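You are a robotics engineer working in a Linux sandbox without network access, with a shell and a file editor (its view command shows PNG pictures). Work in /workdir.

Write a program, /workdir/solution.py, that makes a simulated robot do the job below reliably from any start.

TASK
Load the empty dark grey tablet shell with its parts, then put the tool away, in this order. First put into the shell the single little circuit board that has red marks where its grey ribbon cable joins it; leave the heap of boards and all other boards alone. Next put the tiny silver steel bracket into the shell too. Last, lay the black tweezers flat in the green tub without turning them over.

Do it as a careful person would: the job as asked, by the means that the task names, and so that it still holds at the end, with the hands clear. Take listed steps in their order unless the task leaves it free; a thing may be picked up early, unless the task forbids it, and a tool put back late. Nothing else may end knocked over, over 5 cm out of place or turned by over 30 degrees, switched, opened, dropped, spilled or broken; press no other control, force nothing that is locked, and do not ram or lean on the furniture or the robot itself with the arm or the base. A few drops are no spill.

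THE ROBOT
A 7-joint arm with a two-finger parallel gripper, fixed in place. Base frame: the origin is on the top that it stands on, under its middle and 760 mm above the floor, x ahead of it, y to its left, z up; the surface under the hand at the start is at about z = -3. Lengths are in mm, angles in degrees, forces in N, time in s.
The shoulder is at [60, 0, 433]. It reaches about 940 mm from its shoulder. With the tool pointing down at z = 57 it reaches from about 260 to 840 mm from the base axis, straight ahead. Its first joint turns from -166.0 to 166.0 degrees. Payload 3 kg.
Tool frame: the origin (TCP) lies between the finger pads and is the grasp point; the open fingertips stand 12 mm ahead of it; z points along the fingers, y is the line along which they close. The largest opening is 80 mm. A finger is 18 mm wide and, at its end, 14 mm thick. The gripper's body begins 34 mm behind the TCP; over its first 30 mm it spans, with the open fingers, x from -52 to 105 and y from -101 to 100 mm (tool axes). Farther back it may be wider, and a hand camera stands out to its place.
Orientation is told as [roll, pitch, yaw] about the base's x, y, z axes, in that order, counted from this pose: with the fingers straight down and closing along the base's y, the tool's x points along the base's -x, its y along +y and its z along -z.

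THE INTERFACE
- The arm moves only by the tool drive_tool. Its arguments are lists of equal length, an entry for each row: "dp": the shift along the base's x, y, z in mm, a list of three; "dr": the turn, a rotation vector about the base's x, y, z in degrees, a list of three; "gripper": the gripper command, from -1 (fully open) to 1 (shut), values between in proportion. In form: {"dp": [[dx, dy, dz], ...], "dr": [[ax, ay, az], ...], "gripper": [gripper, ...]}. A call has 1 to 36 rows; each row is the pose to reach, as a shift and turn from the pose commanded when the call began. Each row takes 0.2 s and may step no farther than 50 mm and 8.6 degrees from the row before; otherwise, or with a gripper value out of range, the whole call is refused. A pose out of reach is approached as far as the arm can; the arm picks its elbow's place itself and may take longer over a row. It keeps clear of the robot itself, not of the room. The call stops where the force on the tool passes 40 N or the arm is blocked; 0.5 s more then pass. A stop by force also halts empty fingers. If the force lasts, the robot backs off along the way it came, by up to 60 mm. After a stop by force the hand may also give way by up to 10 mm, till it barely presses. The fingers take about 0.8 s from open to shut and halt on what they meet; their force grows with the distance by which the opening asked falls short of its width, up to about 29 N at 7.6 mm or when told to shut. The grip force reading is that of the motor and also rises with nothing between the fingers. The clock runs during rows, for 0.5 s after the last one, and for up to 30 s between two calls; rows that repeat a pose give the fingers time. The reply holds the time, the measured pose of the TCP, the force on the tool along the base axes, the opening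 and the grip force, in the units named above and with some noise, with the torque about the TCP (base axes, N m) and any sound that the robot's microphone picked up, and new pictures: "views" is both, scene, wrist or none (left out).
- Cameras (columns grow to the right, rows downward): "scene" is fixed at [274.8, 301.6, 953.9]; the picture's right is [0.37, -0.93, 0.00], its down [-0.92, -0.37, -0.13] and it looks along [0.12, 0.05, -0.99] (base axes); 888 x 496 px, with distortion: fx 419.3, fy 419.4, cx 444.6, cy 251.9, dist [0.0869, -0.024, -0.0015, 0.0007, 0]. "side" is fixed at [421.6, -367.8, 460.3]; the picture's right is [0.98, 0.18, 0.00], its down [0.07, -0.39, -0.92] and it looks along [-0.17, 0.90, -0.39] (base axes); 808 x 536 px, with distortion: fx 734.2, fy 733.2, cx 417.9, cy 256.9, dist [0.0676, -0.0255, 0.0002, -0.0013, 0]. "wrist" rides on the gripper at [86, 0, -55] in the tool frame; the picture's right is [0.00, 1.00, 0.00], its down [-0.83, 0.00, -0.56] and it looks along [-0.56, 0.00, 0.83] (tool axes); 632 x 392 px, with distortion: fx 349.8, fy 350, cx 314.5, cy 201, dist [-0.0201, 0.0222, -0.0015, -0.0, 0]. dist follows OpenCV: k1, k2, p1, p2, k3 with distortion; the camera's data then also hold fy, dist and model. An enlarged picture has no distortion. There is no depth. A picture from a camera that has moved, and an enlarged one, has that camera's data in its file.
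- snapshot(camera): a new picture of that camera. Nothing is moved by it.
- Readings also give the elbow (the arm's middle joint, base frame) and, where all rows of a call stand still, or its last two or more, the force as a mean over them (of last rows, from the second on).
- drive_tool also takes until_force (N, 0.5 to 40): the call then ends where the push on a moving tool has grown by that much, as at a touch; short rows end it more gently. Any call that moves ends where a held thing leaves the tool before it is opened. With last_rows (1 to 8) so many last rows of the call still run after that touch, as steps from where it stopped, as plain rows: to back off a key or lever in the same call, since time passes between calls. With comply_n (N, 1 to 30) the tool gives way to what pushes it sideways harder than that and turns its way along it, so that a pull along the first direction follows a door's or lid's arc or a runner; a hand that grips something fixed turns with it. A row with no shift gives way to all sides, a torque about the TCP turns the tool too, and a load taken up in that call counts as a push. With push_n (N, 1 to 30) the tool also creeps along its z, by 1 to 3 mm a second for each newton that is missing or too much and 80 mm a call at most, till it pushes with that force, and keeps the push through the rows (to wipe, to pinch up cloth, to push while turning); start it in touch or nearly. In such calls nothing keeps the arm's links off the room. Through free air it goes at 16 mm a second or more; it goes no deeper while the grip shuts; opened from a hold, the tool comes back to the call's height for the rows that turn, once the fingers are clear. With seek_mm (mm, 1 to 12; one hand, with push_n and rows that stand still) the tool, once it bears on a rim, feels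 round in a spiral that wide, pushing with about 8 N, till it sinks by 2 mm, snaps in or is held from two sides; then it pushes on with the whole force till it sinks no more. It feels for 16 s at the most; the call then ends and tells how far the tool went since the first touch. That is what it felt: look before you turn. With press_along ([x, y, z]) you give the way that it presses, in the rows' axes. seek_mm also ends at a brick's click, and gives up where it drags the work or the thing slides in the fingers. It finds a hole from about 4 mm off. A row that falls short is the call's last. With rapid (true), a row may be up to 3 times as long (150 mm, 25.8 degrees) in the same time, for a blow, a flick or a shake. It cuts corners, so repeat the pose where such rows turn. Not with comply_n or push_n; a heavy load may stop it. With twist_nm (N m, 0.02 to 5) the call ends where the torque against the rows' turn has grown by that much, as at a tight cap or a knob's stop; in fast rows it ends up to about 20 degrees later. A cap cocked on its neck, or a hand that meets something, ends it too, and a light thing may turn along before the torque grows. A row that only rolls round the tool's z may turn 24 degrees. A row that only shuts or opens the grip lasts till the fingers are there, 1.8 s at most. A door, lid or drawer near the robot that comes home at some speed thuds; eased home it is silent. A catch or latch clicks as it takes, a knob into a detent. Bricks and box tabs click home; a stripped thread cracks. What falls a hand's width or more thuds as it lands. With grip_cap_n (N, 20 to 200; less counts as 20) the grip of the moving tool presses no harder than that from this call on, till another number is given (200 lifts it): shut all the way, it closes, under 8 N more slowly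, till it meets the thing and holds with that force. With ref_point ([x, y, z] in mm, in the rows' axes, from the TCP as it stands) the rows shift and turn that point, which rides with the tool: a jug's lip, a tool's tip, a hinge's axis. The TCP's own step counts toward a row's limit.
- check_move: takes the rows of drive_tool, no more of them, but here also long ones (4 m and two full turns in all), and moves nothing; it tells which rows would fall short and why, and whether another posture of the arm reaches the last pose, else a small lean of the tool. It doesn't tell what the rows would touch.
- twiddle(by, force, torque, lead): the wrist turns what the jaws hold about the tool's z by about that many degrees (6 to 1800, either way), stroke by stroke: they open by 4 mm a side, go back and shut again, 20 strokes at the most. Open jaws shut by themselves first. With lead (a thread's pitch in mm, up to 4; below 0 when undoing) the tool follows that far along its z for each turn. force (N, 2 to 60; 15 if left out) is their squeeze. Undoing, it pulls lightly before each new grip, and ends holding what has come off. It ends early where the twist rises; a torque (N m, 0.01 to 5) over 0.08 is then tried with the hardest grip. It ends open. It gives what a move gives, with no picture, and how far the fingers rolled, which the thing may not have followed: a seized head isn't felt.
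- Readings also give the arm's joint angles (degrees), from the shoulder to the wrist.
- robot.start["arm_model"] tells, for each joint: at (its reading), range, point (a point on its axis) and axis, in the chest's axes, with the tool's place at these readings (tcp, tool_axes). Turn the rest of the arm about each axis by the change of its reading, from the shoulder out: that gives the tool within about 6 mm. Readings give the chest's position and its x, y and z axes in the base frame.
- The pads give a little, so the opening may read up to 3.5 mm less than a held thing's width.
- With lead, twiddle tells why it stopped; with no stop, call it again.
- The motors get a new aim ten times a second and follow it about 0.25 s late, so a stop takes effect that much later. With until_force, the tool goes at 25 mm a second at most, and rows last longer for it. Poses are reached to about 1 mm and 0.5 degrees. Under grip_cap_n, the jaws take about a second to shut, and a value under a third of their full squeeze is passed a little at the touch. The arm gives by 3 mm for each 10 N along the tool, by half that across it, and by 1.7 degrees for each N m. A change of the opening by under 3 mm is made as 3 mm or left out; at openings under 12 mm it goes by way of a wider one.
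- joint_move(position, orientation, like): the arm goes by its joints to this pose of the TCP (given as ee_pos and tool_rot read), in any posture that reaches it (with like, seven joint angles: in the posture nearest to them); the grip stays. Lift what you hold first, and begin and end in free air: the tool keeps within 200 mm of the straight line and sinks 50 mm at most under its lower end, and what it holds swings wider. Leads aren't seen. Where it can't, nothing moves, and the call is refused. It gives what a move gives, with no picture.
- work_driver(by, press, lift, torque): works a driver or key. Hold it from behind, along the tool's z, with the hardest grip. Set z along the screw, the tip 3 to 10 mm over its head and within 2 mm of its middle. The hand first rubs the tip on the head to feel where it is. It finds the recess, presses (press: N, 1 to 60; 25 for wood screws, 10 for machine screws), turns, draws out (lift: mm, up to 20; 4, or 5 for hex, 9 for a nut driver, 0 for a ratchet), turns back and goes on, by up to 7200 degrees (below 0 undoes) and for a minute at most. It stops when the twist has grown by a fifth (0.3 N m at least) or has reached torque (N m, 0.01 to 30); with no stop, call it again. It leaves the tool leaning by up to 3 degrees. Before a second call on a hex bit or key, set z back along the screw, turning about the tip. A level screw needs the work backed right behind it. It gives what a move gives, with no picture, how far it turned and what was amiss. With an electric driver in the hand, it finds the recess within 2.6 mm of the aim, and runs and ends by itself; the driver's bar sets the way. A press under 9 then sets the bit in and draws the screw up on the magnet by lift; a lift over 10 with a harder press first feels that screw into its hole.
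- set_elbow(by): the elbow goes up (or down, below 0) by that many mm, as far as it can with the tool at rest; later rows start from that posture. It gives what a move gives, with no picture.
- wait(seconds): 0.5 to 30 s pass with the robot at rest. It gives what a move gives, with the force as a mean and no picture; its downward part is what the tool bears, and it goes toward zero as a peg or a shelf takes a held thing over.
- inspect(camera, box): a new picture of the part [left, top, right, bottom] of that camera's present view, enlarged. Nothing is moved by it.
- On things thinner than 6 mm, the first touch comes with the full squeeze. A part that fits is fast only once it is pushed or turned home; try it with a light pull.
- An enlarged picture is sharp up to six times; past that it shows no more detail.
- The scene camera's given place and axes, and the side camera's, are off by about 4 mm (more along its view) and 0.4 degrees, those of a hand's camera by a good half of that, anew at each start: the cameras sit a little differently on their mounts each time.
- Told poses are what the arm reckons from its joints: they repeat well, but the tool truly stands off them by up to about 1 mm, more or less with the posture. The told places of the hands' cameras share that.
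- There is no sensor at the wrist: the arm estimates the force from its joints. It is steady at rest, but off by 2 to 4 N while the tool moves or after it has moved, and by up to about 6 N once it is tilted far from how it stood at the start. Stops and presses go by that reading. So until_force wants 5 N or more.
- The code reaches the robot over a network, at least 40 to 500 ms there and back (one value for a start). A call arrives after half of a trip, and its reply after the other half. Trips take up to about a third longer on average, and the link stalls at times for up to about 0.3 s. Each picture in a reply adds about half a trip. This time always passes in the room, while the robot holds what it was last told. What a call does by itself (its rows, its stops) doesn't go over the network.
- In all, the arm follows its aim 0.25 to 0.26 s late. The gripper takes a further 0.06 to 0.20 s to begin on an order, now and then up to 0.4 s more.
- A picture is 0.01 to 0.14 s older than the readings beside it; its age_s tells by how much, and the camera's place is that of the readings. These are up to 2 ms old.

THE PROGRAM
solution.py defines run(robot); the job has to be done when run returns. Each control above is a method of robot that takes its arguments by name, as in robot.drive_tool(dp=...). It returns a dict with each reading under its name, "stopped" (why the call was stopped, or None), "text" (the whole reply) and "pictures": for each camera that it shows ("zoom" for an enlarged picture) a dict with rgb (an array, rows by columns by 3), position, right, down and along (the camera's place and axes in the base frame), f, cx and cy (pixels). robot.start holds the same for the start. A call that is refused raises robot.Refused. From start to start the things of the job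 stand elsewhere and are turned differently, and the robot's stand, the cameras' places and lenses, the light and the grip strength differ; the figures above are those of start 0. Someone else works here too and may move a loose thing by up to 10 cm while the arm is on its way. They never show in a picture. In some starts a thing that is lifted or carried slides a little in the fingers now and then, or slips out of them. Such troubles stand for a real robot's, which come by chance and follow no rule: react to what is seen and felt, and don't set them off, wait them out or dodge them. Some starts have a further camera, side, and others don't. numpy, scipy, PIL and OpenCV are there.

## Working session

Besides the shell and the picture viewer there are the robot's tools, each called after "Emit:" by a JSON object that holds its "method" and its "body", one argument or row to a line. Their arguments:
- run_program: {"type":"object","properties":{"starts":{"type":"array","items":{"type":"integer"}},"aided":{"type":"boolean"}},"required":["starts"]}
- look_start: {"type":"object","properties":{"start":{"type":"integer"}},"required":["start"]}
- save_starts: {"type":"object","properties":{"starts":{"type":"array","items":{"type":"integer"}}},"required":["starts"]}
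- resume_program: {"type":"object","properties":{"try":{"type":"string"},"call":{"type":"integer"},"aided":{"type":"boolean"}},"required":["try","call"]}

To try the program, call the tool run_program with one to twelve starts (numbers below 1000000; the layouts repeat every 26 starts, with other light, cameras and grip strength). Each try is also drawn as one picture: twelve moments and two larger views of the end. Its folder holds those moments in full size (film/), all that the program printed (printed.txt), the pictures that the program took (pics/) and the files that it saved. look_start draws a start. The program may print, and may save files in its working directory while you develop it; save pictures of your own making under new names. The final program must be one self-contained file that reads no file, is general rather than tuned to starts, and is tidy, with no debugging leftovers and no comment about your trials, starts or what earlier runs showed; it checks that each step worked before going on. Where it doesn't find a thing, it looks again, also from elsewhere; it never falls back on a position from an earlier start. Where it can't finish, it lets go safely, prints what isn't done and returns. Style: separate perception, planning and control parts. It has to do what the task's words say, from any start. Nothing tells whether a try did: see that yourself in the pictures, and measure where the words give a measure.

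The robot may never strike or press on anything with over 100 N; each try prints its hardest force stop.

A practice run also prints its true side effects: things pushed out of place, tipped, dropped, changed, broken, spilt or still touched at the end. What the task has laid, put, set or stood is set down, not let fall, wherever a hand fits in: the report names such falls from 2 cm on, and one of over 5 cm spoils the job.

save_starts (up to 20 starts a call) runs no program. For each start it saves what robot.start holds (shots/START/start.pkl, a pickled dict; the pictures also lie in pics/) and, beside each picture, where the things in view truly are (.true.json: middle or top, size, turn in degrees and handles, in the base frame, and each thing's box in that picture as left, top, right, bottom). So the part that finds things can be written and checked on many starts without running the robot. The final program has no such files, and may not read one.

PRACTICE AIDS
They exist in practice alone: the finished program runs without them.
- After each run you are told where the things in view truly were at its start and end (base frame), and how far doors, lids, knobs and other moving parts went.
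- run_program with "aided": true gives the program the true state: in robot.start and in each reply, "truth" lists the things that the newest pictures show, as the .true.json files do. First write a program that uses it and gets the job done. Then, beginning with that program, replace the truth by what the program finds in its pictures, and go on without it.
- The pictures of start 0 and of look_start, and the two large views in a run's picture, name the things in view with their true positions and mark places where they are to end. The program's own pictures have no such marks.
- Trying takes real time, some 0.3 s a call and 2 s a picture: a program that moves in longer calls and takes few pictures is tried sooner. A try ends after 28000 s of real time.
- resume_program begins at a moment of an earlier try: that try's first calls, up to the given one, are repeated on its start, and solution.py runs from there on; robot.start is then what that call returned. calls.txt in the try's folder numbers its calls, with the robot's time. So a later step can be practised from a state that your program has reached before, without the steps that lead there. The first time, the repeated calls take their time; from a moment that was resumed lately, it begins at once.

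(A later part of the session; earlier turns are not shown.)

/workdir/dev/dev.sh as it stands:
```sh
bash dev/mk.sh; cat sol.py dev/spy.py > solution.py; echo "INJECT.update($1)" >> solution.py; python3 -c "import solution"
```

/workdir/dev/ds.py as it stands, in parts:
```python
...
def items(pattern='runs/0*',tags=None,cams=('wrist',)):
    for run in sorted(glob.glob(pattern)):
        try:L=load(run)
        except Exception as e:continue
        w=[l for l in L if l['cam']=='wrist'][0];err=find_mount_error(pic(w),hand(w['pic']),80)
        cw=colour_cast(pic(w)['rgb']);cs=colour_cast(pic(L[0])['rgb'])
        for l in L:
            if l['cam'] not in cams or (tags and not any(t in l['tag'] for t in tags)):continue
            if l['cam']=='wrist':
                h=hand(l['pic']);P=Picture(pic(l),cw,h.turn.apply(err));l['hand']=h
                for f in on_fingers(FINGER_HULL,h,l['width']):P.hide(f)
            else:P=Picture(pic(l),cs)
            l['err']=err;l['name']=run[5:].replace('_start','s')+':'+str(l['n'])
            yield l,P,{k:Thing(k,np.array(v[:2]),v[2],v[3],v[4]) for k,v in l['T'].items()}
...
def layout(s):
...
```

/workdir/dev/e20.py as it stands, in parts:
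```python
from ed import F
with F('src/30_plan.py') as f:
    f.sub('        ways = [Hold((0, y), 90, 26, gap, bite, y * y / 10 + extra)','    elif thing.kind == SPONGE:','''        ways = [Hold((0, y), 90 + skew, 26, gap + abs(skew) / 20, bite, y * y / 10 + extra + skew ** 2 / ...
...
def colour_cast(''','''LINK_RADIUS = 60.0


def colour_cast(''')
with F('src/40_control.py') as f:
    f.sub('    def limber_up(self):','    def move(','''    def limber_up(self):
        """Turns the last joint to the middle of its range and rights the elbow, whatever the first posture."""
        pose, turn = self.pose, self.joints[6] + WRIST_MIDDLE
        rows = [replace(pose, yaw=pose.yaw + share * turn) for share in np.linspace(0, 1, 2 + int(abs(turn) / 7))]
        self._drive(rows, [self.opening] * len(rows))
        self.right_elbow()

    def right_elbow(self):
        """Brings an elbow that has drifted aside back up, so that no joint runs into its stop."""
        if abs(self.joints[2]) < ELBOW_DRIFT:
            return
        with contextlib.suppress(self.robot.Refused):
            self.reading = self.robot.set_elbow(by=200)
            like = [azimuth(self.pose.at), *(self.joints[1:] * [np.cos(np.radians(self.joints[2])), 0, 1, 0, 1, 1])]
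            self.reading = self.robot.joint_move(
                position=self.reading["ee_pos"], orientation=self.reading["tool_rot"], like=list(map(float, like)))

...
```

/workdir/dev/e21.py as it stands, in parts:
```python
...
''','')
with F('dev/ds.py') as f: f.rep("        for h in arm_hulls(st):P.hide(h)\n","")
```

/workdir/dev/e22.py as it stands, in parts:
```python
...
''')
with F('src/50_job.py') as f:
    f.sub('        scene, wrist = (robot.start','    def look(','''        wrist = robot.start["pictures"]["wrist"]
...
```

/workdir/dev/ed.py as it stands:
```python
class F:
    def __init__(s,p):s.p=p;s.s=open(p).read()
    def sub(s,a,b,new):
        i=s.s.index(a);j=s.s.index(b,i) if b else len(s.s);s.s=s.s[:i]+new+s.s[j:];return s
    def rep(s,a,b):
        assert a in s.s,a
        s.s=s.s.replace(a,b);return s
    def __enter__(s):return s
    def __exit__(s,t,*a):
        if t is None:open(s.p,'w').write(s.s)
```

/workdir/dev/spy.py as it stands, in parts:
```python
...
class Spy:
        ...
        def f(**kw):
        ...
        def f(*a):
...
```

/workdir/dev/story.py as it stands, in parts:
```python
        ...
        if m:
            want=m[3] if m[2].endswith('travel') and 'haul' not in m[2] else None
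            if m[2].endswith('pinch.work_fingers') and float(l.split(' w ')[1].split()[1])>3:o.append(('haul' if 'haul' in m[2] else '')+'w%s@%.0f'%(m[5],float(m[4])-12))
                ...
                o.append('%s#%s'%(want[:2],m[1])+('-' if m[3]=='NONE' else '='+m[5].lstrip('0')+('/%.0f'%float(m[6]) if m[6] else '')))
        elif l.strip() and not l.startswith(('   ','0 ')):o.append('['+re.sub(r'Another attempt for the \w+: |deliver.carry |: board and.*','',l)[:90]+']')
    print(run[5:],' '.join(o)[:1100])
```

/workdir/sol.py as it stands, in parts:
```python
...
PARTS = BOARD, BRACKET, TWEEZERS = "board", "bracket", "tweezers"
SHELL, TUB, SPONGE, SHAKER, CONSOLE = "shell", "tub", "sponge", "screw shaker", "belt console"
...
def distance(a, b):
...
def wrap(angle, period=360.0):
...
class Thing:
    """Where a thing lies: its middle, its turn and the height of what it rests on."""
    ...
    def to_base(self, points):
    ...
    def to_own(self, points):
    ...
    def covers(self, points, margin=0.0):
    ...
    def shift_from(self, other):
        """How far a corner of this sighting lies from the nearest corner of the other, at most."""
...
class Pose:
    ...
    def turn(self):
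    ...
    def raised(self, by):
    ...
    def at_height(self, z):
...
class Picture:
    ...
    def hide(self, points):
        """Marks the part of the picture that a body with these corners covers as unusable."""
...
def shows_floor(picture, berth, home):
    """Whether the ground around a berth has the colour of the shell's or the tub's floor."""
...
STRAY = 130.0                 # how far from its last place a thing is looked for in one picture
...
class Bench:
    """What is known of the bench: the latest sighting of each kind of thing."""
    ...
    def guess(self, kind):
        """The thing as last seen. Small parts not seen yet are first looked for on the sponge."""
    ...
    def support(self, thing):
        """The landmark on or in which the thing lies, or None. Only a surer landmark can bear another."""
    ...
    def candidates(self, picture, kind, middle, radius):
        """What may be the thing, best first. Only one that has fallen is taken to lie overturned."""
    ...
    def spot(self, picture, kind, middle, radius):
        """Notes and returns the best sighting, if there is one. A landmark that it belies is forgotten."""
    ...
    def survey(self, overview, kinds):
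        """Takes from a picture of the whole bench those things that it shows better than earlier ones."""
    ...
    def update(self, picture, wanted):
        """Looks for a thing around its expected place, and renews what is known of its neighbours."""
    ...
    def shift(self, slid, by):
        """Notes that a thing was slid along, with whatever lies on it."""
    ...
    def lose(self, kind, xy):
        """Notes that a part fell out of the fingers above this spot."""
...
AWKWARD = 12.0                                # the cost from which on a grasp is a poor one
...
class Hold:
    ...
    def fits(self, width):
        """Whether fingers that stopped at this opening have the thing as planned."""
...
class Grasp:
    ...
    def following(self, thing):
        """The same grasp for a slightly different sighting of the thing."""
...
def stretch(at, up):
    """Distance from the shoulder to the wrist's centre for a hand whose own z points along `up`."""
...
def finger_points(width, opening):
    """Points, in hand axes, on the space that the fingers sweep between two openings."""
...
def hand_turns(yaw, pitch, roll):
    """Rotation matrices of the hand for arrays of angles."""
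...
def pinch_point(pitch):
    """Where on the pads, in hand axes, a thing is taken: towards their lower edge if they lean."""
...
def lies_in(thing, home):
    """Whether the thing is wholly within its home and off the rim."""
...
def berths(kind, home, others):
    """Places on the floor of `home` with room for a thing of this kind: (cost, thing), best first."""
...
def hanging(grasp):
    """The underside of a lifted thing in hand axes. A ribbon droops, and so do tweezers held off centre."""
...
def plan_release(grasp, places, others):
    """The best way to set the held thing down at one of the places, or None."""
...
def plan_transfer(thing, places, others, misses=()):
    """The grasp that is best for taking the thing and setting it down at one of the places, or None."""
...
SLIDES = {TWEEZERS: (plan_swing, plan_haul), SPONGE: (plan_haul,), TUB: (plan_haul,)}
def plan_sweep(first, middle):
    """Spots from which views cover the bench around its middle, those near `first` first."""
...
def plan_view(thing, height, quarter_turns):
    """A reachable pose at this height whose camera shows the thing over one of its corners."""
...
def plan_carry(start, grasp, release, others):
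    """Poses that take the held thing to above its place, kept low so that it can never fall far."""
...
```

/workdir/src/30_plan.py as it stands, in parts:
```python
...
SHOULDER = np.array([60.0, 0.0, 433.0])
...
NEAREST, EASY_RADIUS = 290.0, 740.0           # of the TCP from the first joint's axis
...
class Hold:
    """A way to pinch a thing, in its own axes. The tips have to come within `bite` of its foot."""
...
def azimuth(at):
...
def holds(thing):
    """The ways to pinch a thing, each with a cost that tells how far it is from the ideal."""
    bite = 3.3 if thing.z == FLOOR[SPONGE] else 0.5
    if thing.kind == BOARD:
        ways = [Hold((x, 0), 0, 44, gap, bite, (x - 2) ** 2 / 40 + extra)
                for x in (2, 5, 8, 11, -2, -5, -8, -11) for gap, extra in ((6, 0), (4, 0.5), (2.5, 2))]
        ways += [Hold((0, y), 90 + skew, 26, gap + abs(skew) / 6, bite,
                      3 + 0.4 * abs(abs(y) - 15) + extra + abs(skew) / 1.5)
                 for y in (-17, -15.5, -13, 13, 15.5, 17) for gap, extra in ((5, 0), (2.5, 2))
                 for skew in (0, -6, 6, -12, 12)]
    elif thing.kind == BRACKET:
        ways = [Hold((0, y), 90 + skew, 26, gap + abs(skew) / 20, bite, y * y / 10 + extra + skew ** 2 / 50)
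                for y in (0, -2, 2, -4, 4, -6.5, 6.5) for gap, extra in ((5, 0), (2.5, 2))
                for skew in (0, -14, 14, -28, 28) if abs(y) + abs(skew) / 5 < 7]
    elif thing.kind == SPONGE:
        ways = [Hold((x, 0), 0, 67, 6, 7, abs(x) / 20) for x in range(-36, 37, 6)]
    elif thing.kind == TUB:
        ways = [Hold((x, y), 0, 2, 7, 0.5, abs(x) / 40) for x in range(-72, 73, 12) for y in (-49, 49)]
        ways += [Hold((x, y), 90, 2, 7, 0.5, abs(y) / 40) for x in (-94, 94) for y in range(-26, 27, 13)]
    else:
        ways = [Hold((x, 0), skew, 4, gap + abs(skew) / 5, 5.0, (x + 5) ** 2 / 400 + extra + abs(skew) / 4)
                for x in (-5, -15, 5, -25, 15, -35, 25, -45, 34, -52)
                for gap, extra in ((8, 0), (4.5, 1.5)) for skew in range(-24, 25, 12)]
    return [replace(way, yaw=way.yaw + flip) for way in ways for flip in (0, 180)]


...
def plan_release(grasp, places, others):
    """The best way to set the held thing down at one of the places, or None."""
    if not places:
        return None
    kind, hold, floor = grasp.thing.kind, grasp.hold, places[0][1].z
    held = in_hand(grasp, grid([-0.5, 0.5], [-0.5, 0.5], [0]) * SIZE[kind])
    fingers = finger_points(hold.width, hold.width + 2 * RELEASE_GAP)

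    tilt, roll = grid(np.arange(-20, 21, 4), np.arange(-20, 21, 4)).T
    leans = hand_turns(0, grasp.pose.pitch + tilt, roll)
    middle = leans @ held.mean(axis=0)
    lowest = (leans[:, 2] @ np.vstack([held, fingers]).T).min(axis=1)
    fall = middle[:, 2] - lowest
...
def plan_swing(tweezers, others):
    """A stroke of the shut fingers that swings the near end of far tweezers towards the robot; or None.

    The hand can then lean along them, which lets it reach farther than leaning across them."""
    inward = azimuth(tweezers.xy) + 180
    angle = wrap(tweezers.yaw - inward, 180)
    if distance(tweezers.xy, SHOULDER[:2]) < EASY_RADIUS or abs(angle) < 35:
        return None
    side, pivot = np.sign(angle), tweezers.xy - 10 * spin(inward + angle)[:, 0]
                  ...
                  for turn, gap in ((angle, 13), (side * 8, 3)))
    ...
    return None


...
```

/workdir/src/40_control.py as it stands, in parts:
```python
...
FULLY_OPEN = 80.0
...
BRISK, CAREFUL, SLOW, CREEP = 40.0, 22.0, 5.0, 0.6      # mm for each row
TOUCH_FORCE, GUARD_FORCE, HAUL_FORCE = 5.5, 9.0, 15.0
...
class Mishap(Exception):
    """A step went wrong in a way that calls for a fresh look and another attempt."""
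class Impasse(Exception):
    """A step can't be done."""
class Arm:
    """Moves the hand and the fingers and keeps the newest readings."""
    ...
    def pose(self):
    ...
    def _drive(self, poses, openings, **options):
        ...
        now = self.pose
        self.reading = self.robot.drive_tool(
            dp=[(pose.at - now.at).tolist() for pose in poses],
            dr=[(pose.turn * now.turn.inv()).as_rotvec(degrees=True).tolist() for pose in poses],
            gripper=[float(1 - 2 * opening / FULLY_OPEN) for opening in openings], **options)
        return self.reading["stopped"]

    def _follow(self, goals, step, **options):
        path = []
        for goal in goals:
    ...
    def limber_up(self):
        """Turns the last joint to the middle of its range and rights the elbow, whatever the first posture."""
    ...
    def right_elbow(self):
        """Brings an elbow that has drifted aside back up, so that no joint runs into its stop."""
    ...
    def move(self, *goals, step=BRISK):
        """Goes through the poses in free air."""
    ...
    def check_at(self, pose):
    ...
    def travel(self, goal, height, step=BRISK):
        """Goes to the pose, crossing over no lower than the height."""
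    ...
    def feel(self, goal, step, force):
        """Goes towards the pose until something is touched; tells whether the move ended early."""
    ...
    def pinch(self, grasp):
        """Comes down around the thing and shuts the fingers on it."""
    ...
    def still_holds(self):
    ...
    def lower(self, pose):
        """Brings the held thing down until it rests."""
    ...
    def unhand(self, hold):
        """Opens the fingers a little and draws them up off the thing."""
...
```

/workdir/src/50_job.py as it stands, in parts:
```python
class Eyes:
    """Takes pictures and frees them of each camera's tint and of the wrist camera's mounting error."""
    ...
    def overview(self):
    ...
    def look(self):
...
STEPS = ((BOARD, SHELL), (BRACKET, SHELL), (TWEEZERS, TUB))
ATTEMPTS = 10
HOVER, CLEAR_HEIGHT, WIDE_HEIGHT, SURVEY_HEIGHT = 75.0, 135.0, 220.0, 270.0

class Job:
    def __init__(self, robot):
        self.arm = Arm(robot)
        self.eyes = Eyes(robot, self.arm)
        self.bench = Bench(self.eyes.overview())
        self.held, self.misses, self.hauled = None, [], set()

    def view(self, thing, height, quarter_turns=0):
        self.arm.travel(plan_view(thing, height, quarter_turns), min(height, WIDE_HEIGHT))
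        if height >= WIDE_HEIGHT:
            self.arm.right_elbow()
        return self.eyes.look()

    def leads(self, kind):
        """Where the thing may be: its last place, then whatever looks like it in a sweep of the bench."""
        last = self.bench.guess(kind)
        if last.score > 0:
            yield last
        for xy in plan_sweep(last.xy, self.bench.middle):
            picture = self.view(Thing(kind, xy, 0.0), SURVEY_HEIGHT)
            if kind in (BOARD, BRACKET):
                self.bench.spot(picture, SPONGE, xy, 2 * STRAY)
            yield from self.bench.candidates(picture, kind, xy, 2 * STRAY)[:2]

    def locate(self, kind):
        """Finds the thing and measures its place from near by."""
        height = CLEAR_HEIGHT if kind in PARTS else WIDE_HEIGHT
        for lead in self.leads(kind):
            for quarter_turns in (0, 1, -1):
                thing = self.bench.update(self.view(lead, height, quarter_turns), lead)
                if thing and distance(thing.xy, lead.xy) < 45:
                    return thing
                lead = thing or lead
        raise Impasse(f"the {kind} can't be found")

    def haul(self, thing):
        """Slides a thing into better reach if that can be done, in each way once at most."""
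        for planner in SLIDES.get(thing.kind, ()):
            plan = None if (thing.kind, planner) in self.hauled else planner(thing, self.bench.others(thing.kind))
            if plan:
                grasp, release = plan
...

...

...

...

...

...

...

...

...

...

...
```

```bash
cd /workdir && python3 dev/story.py 22; for s in 24 20; do grep -n -E "haul|PLAN.*tweezers|TRUTH tweezers|(take|deliver).* tweezers" runs/022_start$s/printed.txt | cut -c1-150 | sed 's/choose_grasp.//; s/stopped in row.*/STOP/' | cut -d: -f2-; echo; done; grep -h -B1 "right_elbow" runs/022_*/printed.txt | grep -v -E "SEEN|--" | cut -c1-140
```

```text
022_start16 bo#8=1.21/1 bo#10=1.22/2 w42.8@30 {z4 t0} bo#35=1.19/1 br#39=1.04/1 br#41=.95/1 w25.2@29 {z4 t1} br#60=.97/2 br#62=1.01/1 tw#67=.93/2 tw#69=.73/2 w1.0@0 {z2 t2} tw#87=.86/2 tw#89=1.05/3 [Done] [CPU 64]
022_start18 bo#8=1.23/1 bo#10=1.25/1 w24.1@29 {z4 t4} bo#29=1.13/2 bo#31=1.21/2 br#35=1.06/0 br#37=.97/1 w25.1@30 {z3 t4} br#58=.89/1 br#60=.83/0 tw#65=.91/3 tw#67=.70/3 w1.3@2 {z2 t1} tw#85=.85/3 tw#87=1.05/4 [Done] [CPU 64]
022_start20 bo#10=1.25/0 bo#12=1.21/0 w42.9@29 {z3 t0} bo#34=1.16/1 bo#36=1.24/1 {z32 t1} br#40=.72/1 br#42=.68/1 w25.1@30 {z4 t1} br#65=.81/1 tw#70=.88/5 haulw0.0@4 {z0 t90} tw#85=.84/4 tw#87=.78/4 tw#89=.66/2 w7.4@4 {z0 t90} tw#107=.84/2 tw#109=.99/2 [Done] [CPU 69]
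022_start24 bo#6=1.25/1 bo#8=1.25/1 w42.8@29 {z4 t1} bo#27=1.15/2 bo#29=1.26/2 {z32 t0} br#33=.75/2 br#35=.87/1 w24.8@30 {z4 t0} br#54=.92/2 br#56=.80/2 tw#61=.92/1 haulw0.0@3 {z0 t1} tw#76=.93/3 tw#78=.69/4 w1.1@2 {z2 t1} tw#98=1.07/2 tw#100=1.04/2 [Done] [CPU 70]
022_start7 bo#10=1.22/0 bo#12=1.22/1 w42.8@29 {z3 t0} bo#34=1.06/1 bo#36=1.22/1 br#40=1.05/2 br#42=.97/2 w25.2@29 {z4 t4} br#61=.99/1 br#63=1.06/1 tw#68=.87/2 tw#70- w1.2@0 {z2 t1} tw#88=1.10/3 tw#90=1.06/2 [Done] [CPU 65]
62 haul.travel tweezers 167.3 [479.5, 729.0, 89.7] [0, 40, -116] Fz 0.0 w 79.9 0.1 q 23 57 -153  
63 haul.pinch tweezers 169.1 [479.2, 729.4, 57.0] [0, 40, -115] Fz 1.2 w 0.0 31.2 q 24 50 -156  
64 haul.pinch.feel tweezers 171.9 [479.7, 729.1, 19.7] [0, 40, -116] Fz -0.1 w 0.0 31.2 q 28 37 -165  
65 haul.pinch.feel tweezers 174.8 [479.4, 728.8, 14.7] [0, 40, -116] Fz 1.6 w 0.0 30.8 q 24 36 -170 STOP
66 haul.pinch tweezers 175.8 [479.4, 728.9, 14.7] [-1, 40, -116] Fz 1.3 w 0.0 30.8 q 25 36 -170  
67 haul.pinch.work_fingers tweezers 177.3 [479.5, 728.8, 14.7] [0, 40, -116] Fz 1.2 w 0.0 31.5 q 25 36 -170  
   TRUTH tweezers [424. 764.] yaw -116 z 0.0 s 1.00 by 70
68 haul.haul.feel tweezers 181.6 [414.8, 704.5, 16.0] [0, 40, -116] Fz 0.6 w 0.0 31.5 q -2 65 -137  
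   TRUTH tweezers [424. 764.] yaw -122 z 0.0 s 1.00 by 6
69 haul.haul.unhand.work_fingers tweezers 183.8 [414.8, 704.5, 15.9] [0, 40, -116] Fz 0.8 w 10.1 0.0 q -2 65 -137  
70 haul.haul.unhand tweezers 185.5 [415.1, 704.5, 30.5] [0, 40, -116] Fz -0.9 w 10.1 0.1 q -2 67 -136  
71 haul.haul.unhand tweezers 186.7 [414.2, 703.9, 65.5] [0, 40, -116] Fz -0.5 w 10.1 0.1 q -4 74 -134  
   PLAN plan_transfer (34, 0) 180 8.0 [407.9 734.2  14.4] 58 -20.0 0.0 cost 7.9 tweezers [424.9 761.5] yaw -122 z 0.0 s 0.93
77 take.travel tweezers 210.9 [408.1, 734.7, 90.1] [0, -20, 58] Fz -0.3 w 79.9 0.0 q -6 63 5  
79 take.pinch tweezers 214.3 [406.9, 734.6, 56.6] [0, -20, 59] Fz -0.4 w 20.2 0.0 q -6 58 6  
80 take.pinch.feel tweezers 217.0 [406.8, 734.8, 17.8] [0, -20, 58] Fz 0.7 w 20.2 0.1 q -6 49 6  
81 take.pinch.feel tweezers 220.1 [406.8, 734.6, 13.9] [0, -20, 58] Fz 1.1 w 20.2 0.1 q -6 48 6 STOP
82 take.pinch tweezers 221.0 [406.8, 734.7, 13.9] [0, -20, 58] Fz 1.5 w 20.2 0.1 q -6 48 6  
   TRUTH tweezers [425. 763.] yaw -120 z 0.0 s 1.00 by 3
83 take.pinch.work_fingers tweezers 224.6 [407.2, 734.4, 13.9] [0, -20, 58] Fz 1.0 w 1.1 40.8 q -6 48 6  
   PLAN plan_release (34, 0) 180 8.0 [428.4 466.5  21.8] 90 -16.0 0.0 cost 5.2 tweezers [428.4 497.7] yaw -90 z 2.0 s 0.00
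   TRUTH tweezers [425. 763.] yaw -120 z 9.0 s 1.00 by 0
84 deliver.carry tweezers 228.6 [407.1, 734.1, 23.1] [0, -20, 58] Fz -0.1 w 1.1 41.1 q -6 51 6  
   TRUTH tweezers [429. 501.] yaw -89 z 45.0 s 10.00 by 271
85 deliver.carry tweezers 235.2 [428.7, 466.6, 54.1] [0, -31, 90] Fz 0.0 w 1.1 41.3 q 26 119 -30  
   TRUTH tweezers [429. 499.] yaw -89 z 9.0 s 6.00 by 3
87 deliver.set_down.lower.feel tweezers 238.0 [428.8, 466.6, 26.9] [0, -16, 90] Fz -0.5 w 1.1 41.5 q 17 114 -25  
   TRUTH tweezers [429. 499.] yaw -89 z 2.0 s 1.00 by 0
88 deliver.set_down.lower.feel tweezers 242.9 [427.6, 466.9, 17.4] [0, -16, 90] Fz 0.7 w 1.1 41.0 q 17 113 -25 STOP
89 deliver.set_down.lower tweezers 243.8 [427.7, 466.9, 18.1] [0, -16, 90] Fz -0.9 w 1.1 40.8 q 17 113 -25  
   TRUTH tweezers [427. 499.] yaw -90 z 2.0 s 1.00 by 3
90 deliver.set_down.unhand.work_fingers tweezers 246.0 [427.7, 466.9, 18.0] [0, -16, 90] Fz -0.7 w 14.4 0.0 q 17 113 -25  
91 deliver.set_down.unhand tweezers 248.0 [427.5, 466.9, 33.2] [0, -16, 90] Fz -1.6 w 14.4 0.2 q 18 115 -25  
92 deliver.set_down.unhand tweezers 249.1 [427.8, 466.0, 67.4] [0, -16, 90] Fz -0.5 w 14.4 0.2 q 20 118 -25  

   PLAN plan_transfer (-45, 0) 0 8.0 [862.8 153.1  18.9] 78 -24.0 -12.0 cost 17.4 tweezers [874.2 194.6] yaw 78 z 0.0 s 0.88
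71 haul.travel tweezers 188.4 [879.5, 132.6, 89.9] [0, 36, -167] Fz 1.7 w 79.5 0.1 q 20 62 -158  
72 haul.pinch tweezers 190.5 [879.7, 131.5, 57.1] [0, 36, -167] Fz -0.9 w 0.0 28.1 q 20 57 -160  
73 haul.pinch.feel tweezers 193.3 [880.6, 132.2, 19.3] [0, 36, -167] Fz 0.8 w 0.0 28.5 q 22 46 -164  
74 haul.pinch.feel tweezers 196.2 [879.9, 132.7, 15.5] [0, 36, -167] Fz 2.1 w 0.0 27.8 q 22 45 -165 STOP
75 haul.pinch tweezers 197.3 [880.0, 132.7, 15.5] [0, 36, -167] Fz 1.8 w 0.0 28.6 q 22 45 -165  
76 haul.pinch.work_fingers tweezers 199.0 [880.0, 132.7, 15.5] [0, 36, -167] Fz 1.6 w 0.0 27.9 q 22 45 -165  
   TRUTH tweezers [810. 216.] yaw 104 z 0.0 s 90.00 by 94
77 haul.haul.feel tweezers 203.0 [827.3, 166.5, 16.8] [0, 36, -166] Fz 1.3 w 0.0 28.4 q 5 66 -141  
78 haul.haul.unhand.work_fingers tweezers 205.6 [827.4, 166.7, 16.9] [0, 36, -166] Fz 1.4 w 9.9 0.2 q 5 66 -141  
79 haul.haul.unhand tweezers 207.7 [826.8, 166.7, 31.8] [0, 36, -166] Fz 1.2 w 9.9 0.0 q 5 69 -140  
80 haul.haul.unhand tweezers 209.1 [826.7, 166.9, 66.5] [0, 36, -166] Fz -0.6 w 9.9 0.0 q 6 75 -140  
   PLAN plan_transfer (-5, 0) 180 8.0 [809.5 217.9  15.2] 104 0.0 -8.0 cost 4.4 tweezers [812.3 213.4] yaw -76 z 0.0 s 0.78
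88 take.travel tweezers 238.6 [809.5, 217.4, 89.8] [-8, 0, 103] Fz 0.3 w 80.0 0.0 q 11 64 -80  
90 take.pinch tweezers 242.4 [807.0, 217.4, 57.3] [-8, 0, 104] Fz -0.1 w 20.3 0.2 q 11 61 -80  
91 take.pinch.feel tweezers 245.2 [807.5, 217.1, 19.1] [-8, 0, 103] Fz 2.3 w 20.3 0.1 q 11 54 -80  
92 take.pinch.feel tweezers 248.1 [807.2, 217.2, 15.6] [-8, 0, 103] Fz 3.0 w 20.3 0.1 q 11 53 -80 STOP
93 take.pinch tweezers 249.1 [807.3, 217.1, 15.7] [-8, 0, 103] Fz 2.6 w 20.3 0.0 q 11 53 -80  
94 take.pinch.work_fingers tweezers 261.3 [807.3, 217.2, 15.5] [-8, 0, 103] Fz 2.4 w 7.4 12.2 q 11 53 -80  
   PLAN plan_release (-5, 0) 180 8.0 [659.   51.8  14. ] 45 0.0 0.0 cost 2.4 tweezers [655.5  48.2] yaw -135 z 2.0 s 0.00
   TRUTH tweezers [809. 216.] yaw 104 z 8.0 s 95.00 by 1
95 deliver.carry tweezers 266.0 [807.1, 217.2, 24.0] [-8, 0, 103] Fz -0.2 w 7.4 12.8 q 11 55 -80  
   TRUTH tweezers [658.  50.] yaw 46 z 37.0 s 87.00 by 254
96 deliver.carry tweezers 270.9 [659.8, 51.8, 52.7] [0, 0, 46] Fz 2.0 w 7.4 12.0 q 1 109 -39  
   TRUTH tweezers [657.  50.] yaw 46 z 3.0 s 88.00 by 1
98 deliver.set_down.lower.feel tweezers 274.1 [658.7, 51.8, 18.9] [0, 0, 46] Fz 1.1 w 7.4 12.4 q 1 107 -39  
   TRUTH tweezers [657.  50.] yaw 46 z 0.0 s 90.00 by 0
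99 deliver.set_down.lower.feel tweezers 276.8 [659.0, 52.1, 15.4] [0, 0, 46] Fz 0.9 w 7.4 11.8 q 1 106 -39 STOP
100 deliver.set_down.lower tweezers 277.9 [658.3, 51.9, 16.9] [0, 0, 46] Fz 0.7 w 7.4 12.4 q 1 107 -39  
101 deliver.set_down.unhand.work_fingers tweezers 279.8 [658.3, 51.9, 16.7] [0, 0, 45] Fz 1.1 w 13.6 0.2 q 1 107 -39  
102 deliver.set_down.unhand tweezers 281.8 [659.0, 52.0, 31.7] [0, 0, 45] Fz -0.6 w 13.6 0.0 q 1 108 -39  
103 deliver.set_down.unhand tweezers 283.1 [658.0, 52.1, 66.4] [0, 0, 45] Fz 1.8 w 13.6 0.0 q 1 111 -39  

26 locate.view.travel shell 69.2 [245.4, 289.5, 219.9] [0, 0, 92] Fz -1.1 w 79.9 0.0 q 68 165 -58  
27 locate.view.right_elbow shell 70.5 [245.4, 289.5, 219.9] [0, 0, 92] Fz -0.7 w 79.9 0.0 q 56 166 -52  
28 locate.view.right_elbow shell 72.6 [245.0, 289.2, 219.5] [0, 0, 92] Fz -0.1 w 79.9 0.0 q 13 166 -38  
30 locate.leads.view.travel board 75.9 [157.7, 284.1, 270.0] [0, 0, 45] Fz -0.4 w 79.9 0.1 q 26 173 11  
31 locate.leads.view.right_elbow board 77.2 [157.9, 284.1, 269.9] [0, 0, 45] Fz 0.0 w 79.9 0.0 q 10 173 20  
32 locate.leads.view.right_elbow board 78.3 [158.0, 284.1, 270.0] [0, 0, 45] Fz 0.0 w 79.9 0.2 q 4 173 23  
3 locate.view.travel shell 17.3 [201.0, 436.5, 219.7] [0, 0, 21] Fz 1.2 w 79.9 0.1 q -28 146 44  
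4 locate.view.right_elbow shell 18.4 [200.9, 436.7, 219.8] [0, 0, 22] Fz 1.1 w 79.9 0.1 q -28 146 44  
5 locate.view.right_elbow shell 20.0 [201.0, 436.8, 220.6] [0, 0, 22] Fz -0.8 w 79.9 0.2 q -6 146 49  
53 locate.view.travel shell 138.8 [191.1, 429.6, 219.8] [0, 0, 22] Fz -0.2 w 79.9 0.1 q 23 147 56  
54 locate.view.right_elbow shell 139.8 [191.1, 429.6, 219.8] [0, 0, 22] Fz -0.3 w 79.9 0.1 q 23 147 56  
55 locate.view.right_elbow shell 141.4 [191.1, 429.5, 219.4] [0, 0, 22] Fz 0.4 w 79.9 0.1 q 2 147 52  
2 limber_up None 10.4 [537.5, -95.0, 264.4] [0, 0, 39] Fz 1.5 w 80.0 0.0 q 40 140 -44  
3 limber_up.right_elbow None 11.5 [537.4, -94.9, 264.3] [0, 0, 39] Fz 1.6 w 80.0 0.1 q 40 140 -44  
4 limber_up.right_elbow None 13.6 [537.2, -94.7, 264.0] [0, 0, 39] Fz 1.6 w 80.0 0.2 q 4 140 -50  
5 locate.view.travel shell 16.7 [403.2, 152.6, 220.0] [0, 0, 2] Fz 1.1 w 80.0 0.0 q 20 161 21  
6 locate.view.right_elbow shell 17.8 [403.4, 152.5, 219.9] [0, 0, 2] Fz 1.0 w 80.0 0.1 q 20 161 21  
7 locate.view.right_elbow shell 19.5 [403.3, 152.5, 219.9] [0, 0, 2] Fz 1.1 w 80.0 0.0 q 3 161 22  
29 locate.view.travel shell 79.8 [389.6, 141.9, 219.7] [0, 0, 1] Fz 1.7 w 79.8 0.1 q 27 164 18  
30 locate.view.right_elbow shell 81.0 [389.4, 141.7, 219.6] [0, 0, 1] Fz 1.4 w 79.8 0.1 q 27 164 18  
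31 locate.view.right_elbow shell 82.7 [389.5, 142.0, 219.7] [0, 0, 1] Fz -0.9 w 79.8 0.2 q 1 164 22  
60 locate.leads.view.travel bracket 150.7 [359.5, 77.3, 269.3] [0, 0, 45] Fz -0.5 w 79.5 0.0 q -23 171 -18  
61 locate.leads.view.right_elbow bracket 151.8 [359.6, 77.3, 269.4] [0, 0, 45] Fz -0.4 w 79.5 0.1 q -23 171 -18  
62 locate.leads.view.right_elbow bracket 153.3 [360.0, 77.2, 269.7] [0, 0, 45] Fz -0.6 w 79.5 0.1 q -7 172 -27  
93 locate.view.travel tub 253.3 [382.3, 452.0, 220.8] [0, 0, 45] Fz -0.2 w 79.9 0.0 q 25 126 20  
94 locate.view.right_elbow tub 254.4 [382.5, 452.0, 220.8] [0, 0, 45] Fz -0.2 w 79.9 0.1 q 25 126 20  
95 locate.view.right_elbow tub 255.9 [382.3, 452.5, 221.0] [0, 0, 45] Fz -2.0 w 79.9 0.0 q 6 126 11  
2 limber_up None 13.5 [-147.4, 375.7, 250.2] [0, 0, -150] Fz -0.3 w 80.0 0.1 q 88 148 -59  
3 limber_up.right_elbow None 15.0 [-147.3, 375.3, 250.1] [0, 0, -150] Fz -0.1 w 80.0 0.0 q 93 151 -82  
5 locate.view.travel shell 21.4 [134.3, 438.9, 220.1] [0, 0, 44] Fz -0.5 w 80.0 0.1 q 40 148 46  
6 locate.view.right_elbow shell 22.4 [134.3, 438.8, 220.0] [0, 0, 44] Fz -0.7 w 80.0 0.1 q 40 148 46  
7 locate.view.right_elbow shell 24.3 [134.4, 438.7, 219.8] [0, 0, 44] Fz 0.0 w 80.0 0.1 q 10 148 38  
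29 locate.view.travel shell 80.2 [125.7, 438.1, 219.6] [0, 0, 44] Fz 0.0 w 79.6 0.1 q 24 148 43  
30 locate.view.right_elbow shell 81.2 [125.7, 438.2, 219.6] [0, 0, 44] Fz 0.0 w 79.6 0.0 q 24 148 43  
31 locate.view.right_elbow shell 82.8 [125.5, 438.3, 219.5] [0, 0, 44] Fz 0.4 w 79.6 0.1 q 3 148 38  
```

```bash
cd /workdir && cat > dev/t13.py <<'E'
from ds import *
for s,xs in((24,(34,42,48,53)),(20,(-35,-45,-52)),(3,(25,34,42))):
  t=layout(s)[TWEEZERS]
  for x in xs:
    row=[]
    for sk in(0,12,18,24,36):
      o=[]
      for r in(4,8,12,16):
        best=1e9
        for sg in(1,-1):
          for rs in(1,-1):
            p=np.arange(-40,41,4.);yaw=t.yaw+sg*sk;turns=hand_turns(yaw,p,rs*r)
            at=np.append(t.to_base((x,0)),0)-np.einsum('nij,nj->ni',turns,pinch_point(p));at[:,2]=-(turns[:,2]@finger_points(4,4).T).min(axis=1)
            S=stretch(at,turns[:,:,2]);best=min(best,S.min())
        o.append('%3.0f'%(best-700))
      row.append(f'sk{sk}:'+''.join(o))
    print(s,x,' | '.join(row))
E
python3 dev/t13.py; grep -E "haul|TRUTH tweezers" runs/017_start24/printed.txt runs/017_start20/printed.txt runs/017_start3/printed.txt -h | grep -E "TRUTH|pinch.work" | cut -c1-140
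```

```text
24 34 sk0: 48 37 27 19 | sk12: 30 22 15  9 | sk18: 23 16 10  5 | sk24: 17 11  6  3 | sk36:  9  5  3  2
24 42 sk0: 46 36 26 17 | sk12: 29 20 13  7 | sk18: 22 14  8  3 | sk24: 15  9  5  1 | sk36:  7  3  1  0
24 48 sk0: 45 34 25 16 | sk12: 28 19 12  6 | sk18: 20 13  7  2 | sk24: 14  8  3 -0 | sk36:  5  2 -0 -1
24 53 sk0: 44 34 24 15 | sk12: 27 18 11  5 | sk18: 20 12  6  1 | sk24: 13  7  2 -1 | sk36:  4  1 -2 -3
20 -35 sk0: 37 27 18 10 | sk12: 21 13  6  1 | sk18: 14  8  3 -1 | sk24:  9  4  0 -2 | sk36:  2 -0 -2 -2
20 -45 sk0: 35 25 16  8 | sk12: 18 10  4 -2 | sk18: 11  5 -0 -4 | sk24:  6  1 -3 -5 | sk36: -1 -3 -5 -6
20 -52 sk0: 33 23 14  6 | sk12: 16  8  2 -4 | sk18: 10  3 -2 -6 | sk24:  4 -1 -5 -8 | sk36: -3 -6 -7 -8
3 25 sk0: 14  9  4  1 | sk12:  6  3  2  1 | sk18:  4  2  1  1 | sk24:  3  2  2  1 | sk36:  3  2  2  2
3 34 sk0:  9  3 -1 -4 | sk12:  1 -2 -4 -5 | sk18: -1 -3 -4 -4 | sk24: -2 -3 -4 -4 | sk36: -3 -3 -4 -4
3 42 sk0:  5 -1 -6 -9 | sk12: -3 -7 -9-10 | sk18: -6 -8 -9 -9 | sk24: -7 -8 -9 -9 | sk36: -7 -8 -8 -9
   TRUTH tweezers [425. 760.] yaw -43 z 1.0 s 5.00 by 3
66 choose_grasp.haul.pinch.work_fingers tweezers 161.9 [453.7, 727.8, 17.6] [-12, -28, 124] Fz 2.0 w 0.0 31.9 q 35 -74  
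   TRUTH tweezers [426. 761.] yaw -48 z 0.0 s 1.00 by 7
   TRUTH tweezers [429. 764.] yaw -51 z 1.0 s 5.00 by 7
95 choose_grasp.haul.pinch.work_fingers tweezers 236.0 [478.3, 499.0, 31.4] [0, 0, 90] Fz -0.3 w 1.4 41.2 q 94 -26  
   TRUTH tweezers [880. 194.] yaw 73 z 0.0 s 9.00 by 10
67 choose_grasp.haul.pinch.work_fingers tweezers 173.4 [863.8, 152.3, 18.4] [-12, -28, 78] Fz 1.4 w 1.0 41.1 q 42 -74  
   TRUTH tweezers [783. 174.] yaw 80 z 1.0 s 3.00 by 106
   TRUTH tweezers [781. 174.] yaw 81 z 9.0 s 1.00 by 1
   TRUTH tweezers [656.  48.] yaw 46 z 39.0 s 1.00 by 190
   TRUTH tweezers [656.  49.] yaw 47 z 7.0 s 1.00 by 2
   TRUTH tweezers [656.  49.] yaw 46 z 2.0 s 1.00 by 1
   TRUTH tweezers [657.  48.] yaw 45 z 2.0 s 1.00 by 4
11 choose_grasp.haul.pinch.work_fingers board 30.7 [608.3, -617.2, 37.9] [-4, -40, 0] Fz 0.8 w 60.2 0.7 q 50 -75  
   TRUTH tweezers [ 529. -706.] yaw 168 z 1.0 s 10.00 by 3
74 choose_grasp.haul.pinch.work_fingers tweezers 171.6 [494.5, -695.7, 18.1] [-12, -24, -9] Fz 1.2 w 1.0 12.7 q 49 -50  
   TRUTH tweezers [ 444. -686.] yaw 171 z 2.0 s 3.00 by 87
87 choose_grasp.haul.pinch.work_fingers tweezers 205.3 [353.1, -752.3, 34.1] [0, -20, -90] Fz 0.4 w 1.6 20.5 q 55 31  
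   TRUTH tweezers [ 444. -685.] yaw 174 z 0.0 s 3.00 by 4
   TRUTH tweezers [ 444. -687.] yaw 170 z 0.0 s 8.00 by 5
   TRUTH tweezers [ 444. -686.] yaw 171 z 9.0 s 8.00 by 2
   TRUTH tweezers [ 383. -757.] yaw 152 z 36.0 s 4.00 by 113
   TRUTH tweezers [ 383. -755.] yaw 152 z 4.0 s 2.00 by 2
   TRUTH tweezers [ 383. -754.] yaw 150 z 2.0 s 1.00 by 3
```

```bash
cd /workdir && cat > dev/e25.py <<'E'
from ed import F
with F('src/30_plan.py') as f:
    f.sub('    """A stroke of the shut fingers','        return None\n    side','''    """A stroke of the shut fingers that swings the tips of far tweezers towards the robot; or None.

    The hand can then lean along them, which reaches farther than leaning across them. The tail is never
    pushed, since it is too narrow to keep them upright."""
    inward = azimuth(tweezers.xy) + 180
    angle = wrap(tweezers.yaw - inward)
    if distance(tweezers.xy, SHOULDER[:2]) < EASY_RADIUS or not 35 < abs(angle) < 100:
''')
    f.rep('''        ways = [Hold((x, 0), skew, 4, gap + abs(skew) / 5, 5.0, (x + 5) ** 2 / 400 + extra + abs(skew) / 4)
''','''        ways = [Hold((x, 0), skew, 4, gap + abs(skew) / 5, 5.0 if x < 30 else 3.6,
                     (x + 5) ** 2 / 400 + extra + abs(skew) / 2)
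''')
    f.rep('for skew in range(-24, 25, 12)]','for skew in (0, -6, 6, -12, 12)]')
E
PYTHONPATH=dev python3 dev/e25.py; bash dev/dev.sh; python3 dev/t8.py 24 20 3 9 8| grep tweez
```

```text
24 tweezers None
   plan_swing tweezers [60. 18.] -71 p36 r0 c11.4 S715 > [60. 18.] -71 p36 r0 c11.4 S669 [0. 0.] 843
24 tweezers [25  0] 180 p-24 r0 c9.5 S707
20 tweezers [-52   0] 0 p-24 r-12 c21.1 S715
   plan_haul tweezers [-35   0] -6 p-24 r-12 c23.5 S717 > [-35   0] -6 p-20 r4 c7.7 S666 [-101.  -24.] 736
20 tweezers [5 0] 0 p0 r0 c1.1 S684
3 tweezers None
   plan_haul tweezers [34  0] 174 p-20 r-8 c22.9 S717 > [34  0] 174 p-20 r0 c20.2 S671 [-110.   22.] 772
3 tweezers None
3 tweezers [34  0] 180 p-20 r-4 c14.9 S661
9 tweezers [25  0] 180 p-4 r-8 c8.7 S706
8 tweezers [-35   0] 180 p12 r0 c4.4 S705
```

```bash
cd /workdir && cat > dev/e26.py <<'E'
from ed import F
with F('src/40_control.py') as f:
    f.sub('        self.reading = self.robot.drive_tool(','        return self.reading["stopped"]','''        try:
            self.reading = self.robot.drive_tool(
                dp=[(pose.at - now.at).tolist() for pose in poses],
                dr=[(pose.turn * now.turn.inv()).as_rotvec(degrees=True).tolist() for pose in poses],
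                gripper=[float(1 - 2 * opening / FULLY_OPEN) for opening in openings], **options)
        except self.robot.Refused as refusal:
            raise Mishap(f"a move was refused ({refusal})") from refusal
''')
with F('src/50_job.py') as f:
    f.sub('class Job:',None,'''class Job:
    """Looks, plans and acts, one attempt at a time."""

    def __init__(self, robot):
        self.arm = Arm(robot)
        self.eyes = Eyes(robot, self.arm)
        self.bench = Bench(self.eyes.overview())
        self.held, self.misses, self.hauled = None, [], set()

    def view(self, thing, height, quarter_turns=0):
        self.arm.travel(plan_view(thing, height, quarter_turns), min(height, WIDE_HEIGHT))
        if height >= WIDE_HEIGHT:
            self.arm.right_elbow()
        return self.eyes.look()

    def leads(self, kind):
        """Where the thing may be: its last place, then whatever looks like it in a sweep of the bench."""
        last = self.bench.guess(kind)
        if last.score > 0:
            yield last
        for xy in plan_sweep(last.xy, self.bench.middle):
            picture = self.view(Thing(kind, xy, 0.0), SURVEY_HEIGHT)
            if kind in (BOARD, BRACKET):
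                self.bench.spot(picture, SPONGE, xy, 2 * STRAY)
            yield from self.bench.candidates(picture, kind, xy, 2 * STRAY)[:2]

    def locate(self, kind, first_side=0):
        """Finds the thing and measures its place from near by, looking from up to three sides."""
        height = CLEAR_HEIGHT if kind in PARTS else WIDE_HEIGHT
        for lead in self.leads(kind):
            for quarter_turns in np.roll((0, 1, -1), -first_side):
                thing = self.bench.update(self.view(lead, height, quarter_turns), lead)
                if thing and distance(thing.xy, lead.xy) < 45:
                    return thing
                lead = thing or lead
        raise Impasse(f"no sight of the {kind}")

    def approach(self, grasp):
        """Hovers over the thing. For a part, a last look makes sure that it is still there and trims the grasp."""
        planned = grasp.thing
        self.arm.travel(grasp.pose.raised(HOVER), CLEAR_HEIGHT)
        seen = planned.kind in PARTS and self.bench.spot(self.eyes.look(), planned.kind, planned.xy, STRAY)
        if not seen:
            return grasp
        if planned.kind == TWEEZERS:            # from straight above, their thin ends can't be made out
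            seen = replace(seen, xy=seen.to_base([seen.to_own(planned.xy)[0], 0]))
        if seen.shift_from(planned) > 8:
            raise Mishap("it has moved")
        return grasp.following(seen)

    def haul(self, thing):
        """Slides a thing into better reach if that can be done, in each way once at most."""
        for planner in SLIDES.get(thing.kind, ()):
            plan = None if (thing.kind, planner) in self.hauled else planner(thing, self.bench.others(thing.kind))
            if plan:
                grasp, release = self.approach(plan[0]), plan[1]
                self.arm.pinch(grasp)
                self.hauled.add((thing.kind, planner))
                self.bench.shift(thing, release.thing.xy - thing.xy)
                self.arm.haul(grasp, release)
                return True
        return False

    def take(self, part, container):
        """Pinches the part or, for want of a good grasp, slides something into better reach instead."""
        arm, others = self.arm, self.bench.others(part.kind)
        grasp = plan_transfer(part, berths(part.kind, container, others), others, self.misses)
        if grasp is None:
            if not (self.haul(self.bench.support(part) or part) or self.haul(container)):
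                self.hauled = {haul for haul in self.hauled if haul[0] != part.kind}
                raise Mishap("there is no way to take it")
        elif grasp.cost <= AWKWARD or not self.haul(part):
            grasp = self.approach(grasp)
            self.misses.append(grasp.pose)
            arm.pinch(grasp)
            if not grasp.hold.fits(arm.width):
                arm.unhand(grasp.hold)
                raise Mishap("the fingers missed it")
            self.held, self.misses = grasp, []

    def deliver(self, home):
        """Carries the held thing to its home and sets it down there."""
        grasp, arm = self.held, self.arm
        kind = grasp.thing.kind
        others = self.bench.others(kind)
        release = plan_release(grasp, berths(kind, self.bench.known[home], others), others)
        if release is None:
            self.put_back()
            raise Mishap(f"the {home} can't be reached with this grip")
        self.carry(release)
        picture = self.eyes.look()
        picture.hide(arm.pose.turn.apply(hanging(grasp)) + arm.pose.at)
        if not shows_floor(picture, release.thing, home):
            raise Mishap(f"the {home} has moved")
        self.set_down(release)

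    def carry(self, release):
        path = plan_carry(self.arm.pose, self.held, release, self.bench.others(release.thing.kind))
        self.arm.move(self.arm.pose.raised(9), step=SLOW)
        self.arm.move(*path, step=CAREFUL)
        self.arm.check_at(path[-1])

    def set_down(self, release):
        self.arm.lower(release.pose)
        self.held, self.bench.known[release.thing.kind] = None, replace(release.thing, score=1.0)
        self.arm.unhand(release.hold)

    def put_back(self):
        if self.held:
            self.carry(self.held)
            self.set_down(self.held)

    def take_stock(self):
        """After a mishap: notes where a thing that is no longer in the fingers was lost."""
        if self.held and not self.arm.still_holds():
            lost, self.held = self.held, None
            self.bench.lose(lost.thing.kind, self.arm.pose.at[:2])
            self.arm.unhand(lost.hold)

    def put(self, kind, home):
        """Works until the thing is seen lying in its home; if it can't be made to lie neatly, then just within."""
        if kind == TWEEZERS:                    # the arm may have hidden their side of the bench before
            self.bench.survey(self.eyes.overview(), [CONSOLE, TWEEZERS])
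        mishaps = 0
        for attempts_left in range(ATTEMPTS, 0, -1):
            try:
                self.take_stock()
                container = self.locate(home)
                if not self.held:
                    part = self.locate(kind, mishaps)
                    if lies_in(part, container) or (attempts_left < 3 and container.covers(part.xy, -12)):
                        return
                    self.take(part, container)
                if self.held:
                    self.deliver(home)
            except Mishap as mishap:
                mishaps += 1
                print(f"Another attempt for the {kind}: {mishap}")
        raise Impasse(f"too many attempts for the {kind}")

    def withdraw(self):
        if self.held:
            self.arm.feel(self.arm.pose.at_height(0), SLOW, TOUCH_FORCE)
            self.arm.unhand(self.held.hold)
        self.arm.move(self.arm.pose.at_height(WIDE_HEIGHT))

    def finish(self):
        """Leaves the hand empty and clear of everything."""
        for step in (self.take_stock, self.put_back, self.take_stock, self.withdraw):
            with contextlib.suppress(Mishap):
                step()


def run(robot):
    job, done = Job(robot), set()
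    try:
        job.arm.limber_up()
        for step in STEPS + STEPS[:-1]:         # the second round checks that the earlier steps still hold
            done.discard(step)
            job.put(*step)
            done.add(step)
    except (Impasse, Mishap) as trouble:
        print(f"Stopping: {trouble}.")
    job.finish()
    for kind, home in STEPS:
        print(f"{'Done' if (kind, home) in done else 'NOT DONE'}: {kind} into the {home}.")
''')
    f.rep('ATTEMPTS = 10','ATTEMPTS = 12')
with F('dev/story.py') as f:
    f.rep("        elif l.strip() and not l.startswith(('   ','0 ')):","        elif l.strip() and not l.startswith(('   ','0 ','Done: b','CPU')):")
    f.rep("and 'haul' not in m[2] else None","else want if 'right_elbow' in m[2] else None")
    f.rep("|: board and.*","|: tweezers into.*")
with F('dev/ds.py') as f:
    f.rep("            if l['cam'] not in cams or","            if l['cam']=='side' or l['cam'] not in cams or")
E
PYTHONPATH=dev python3 dev/e26.py; bash dev/dev.sh
```

```text
(no output)
```

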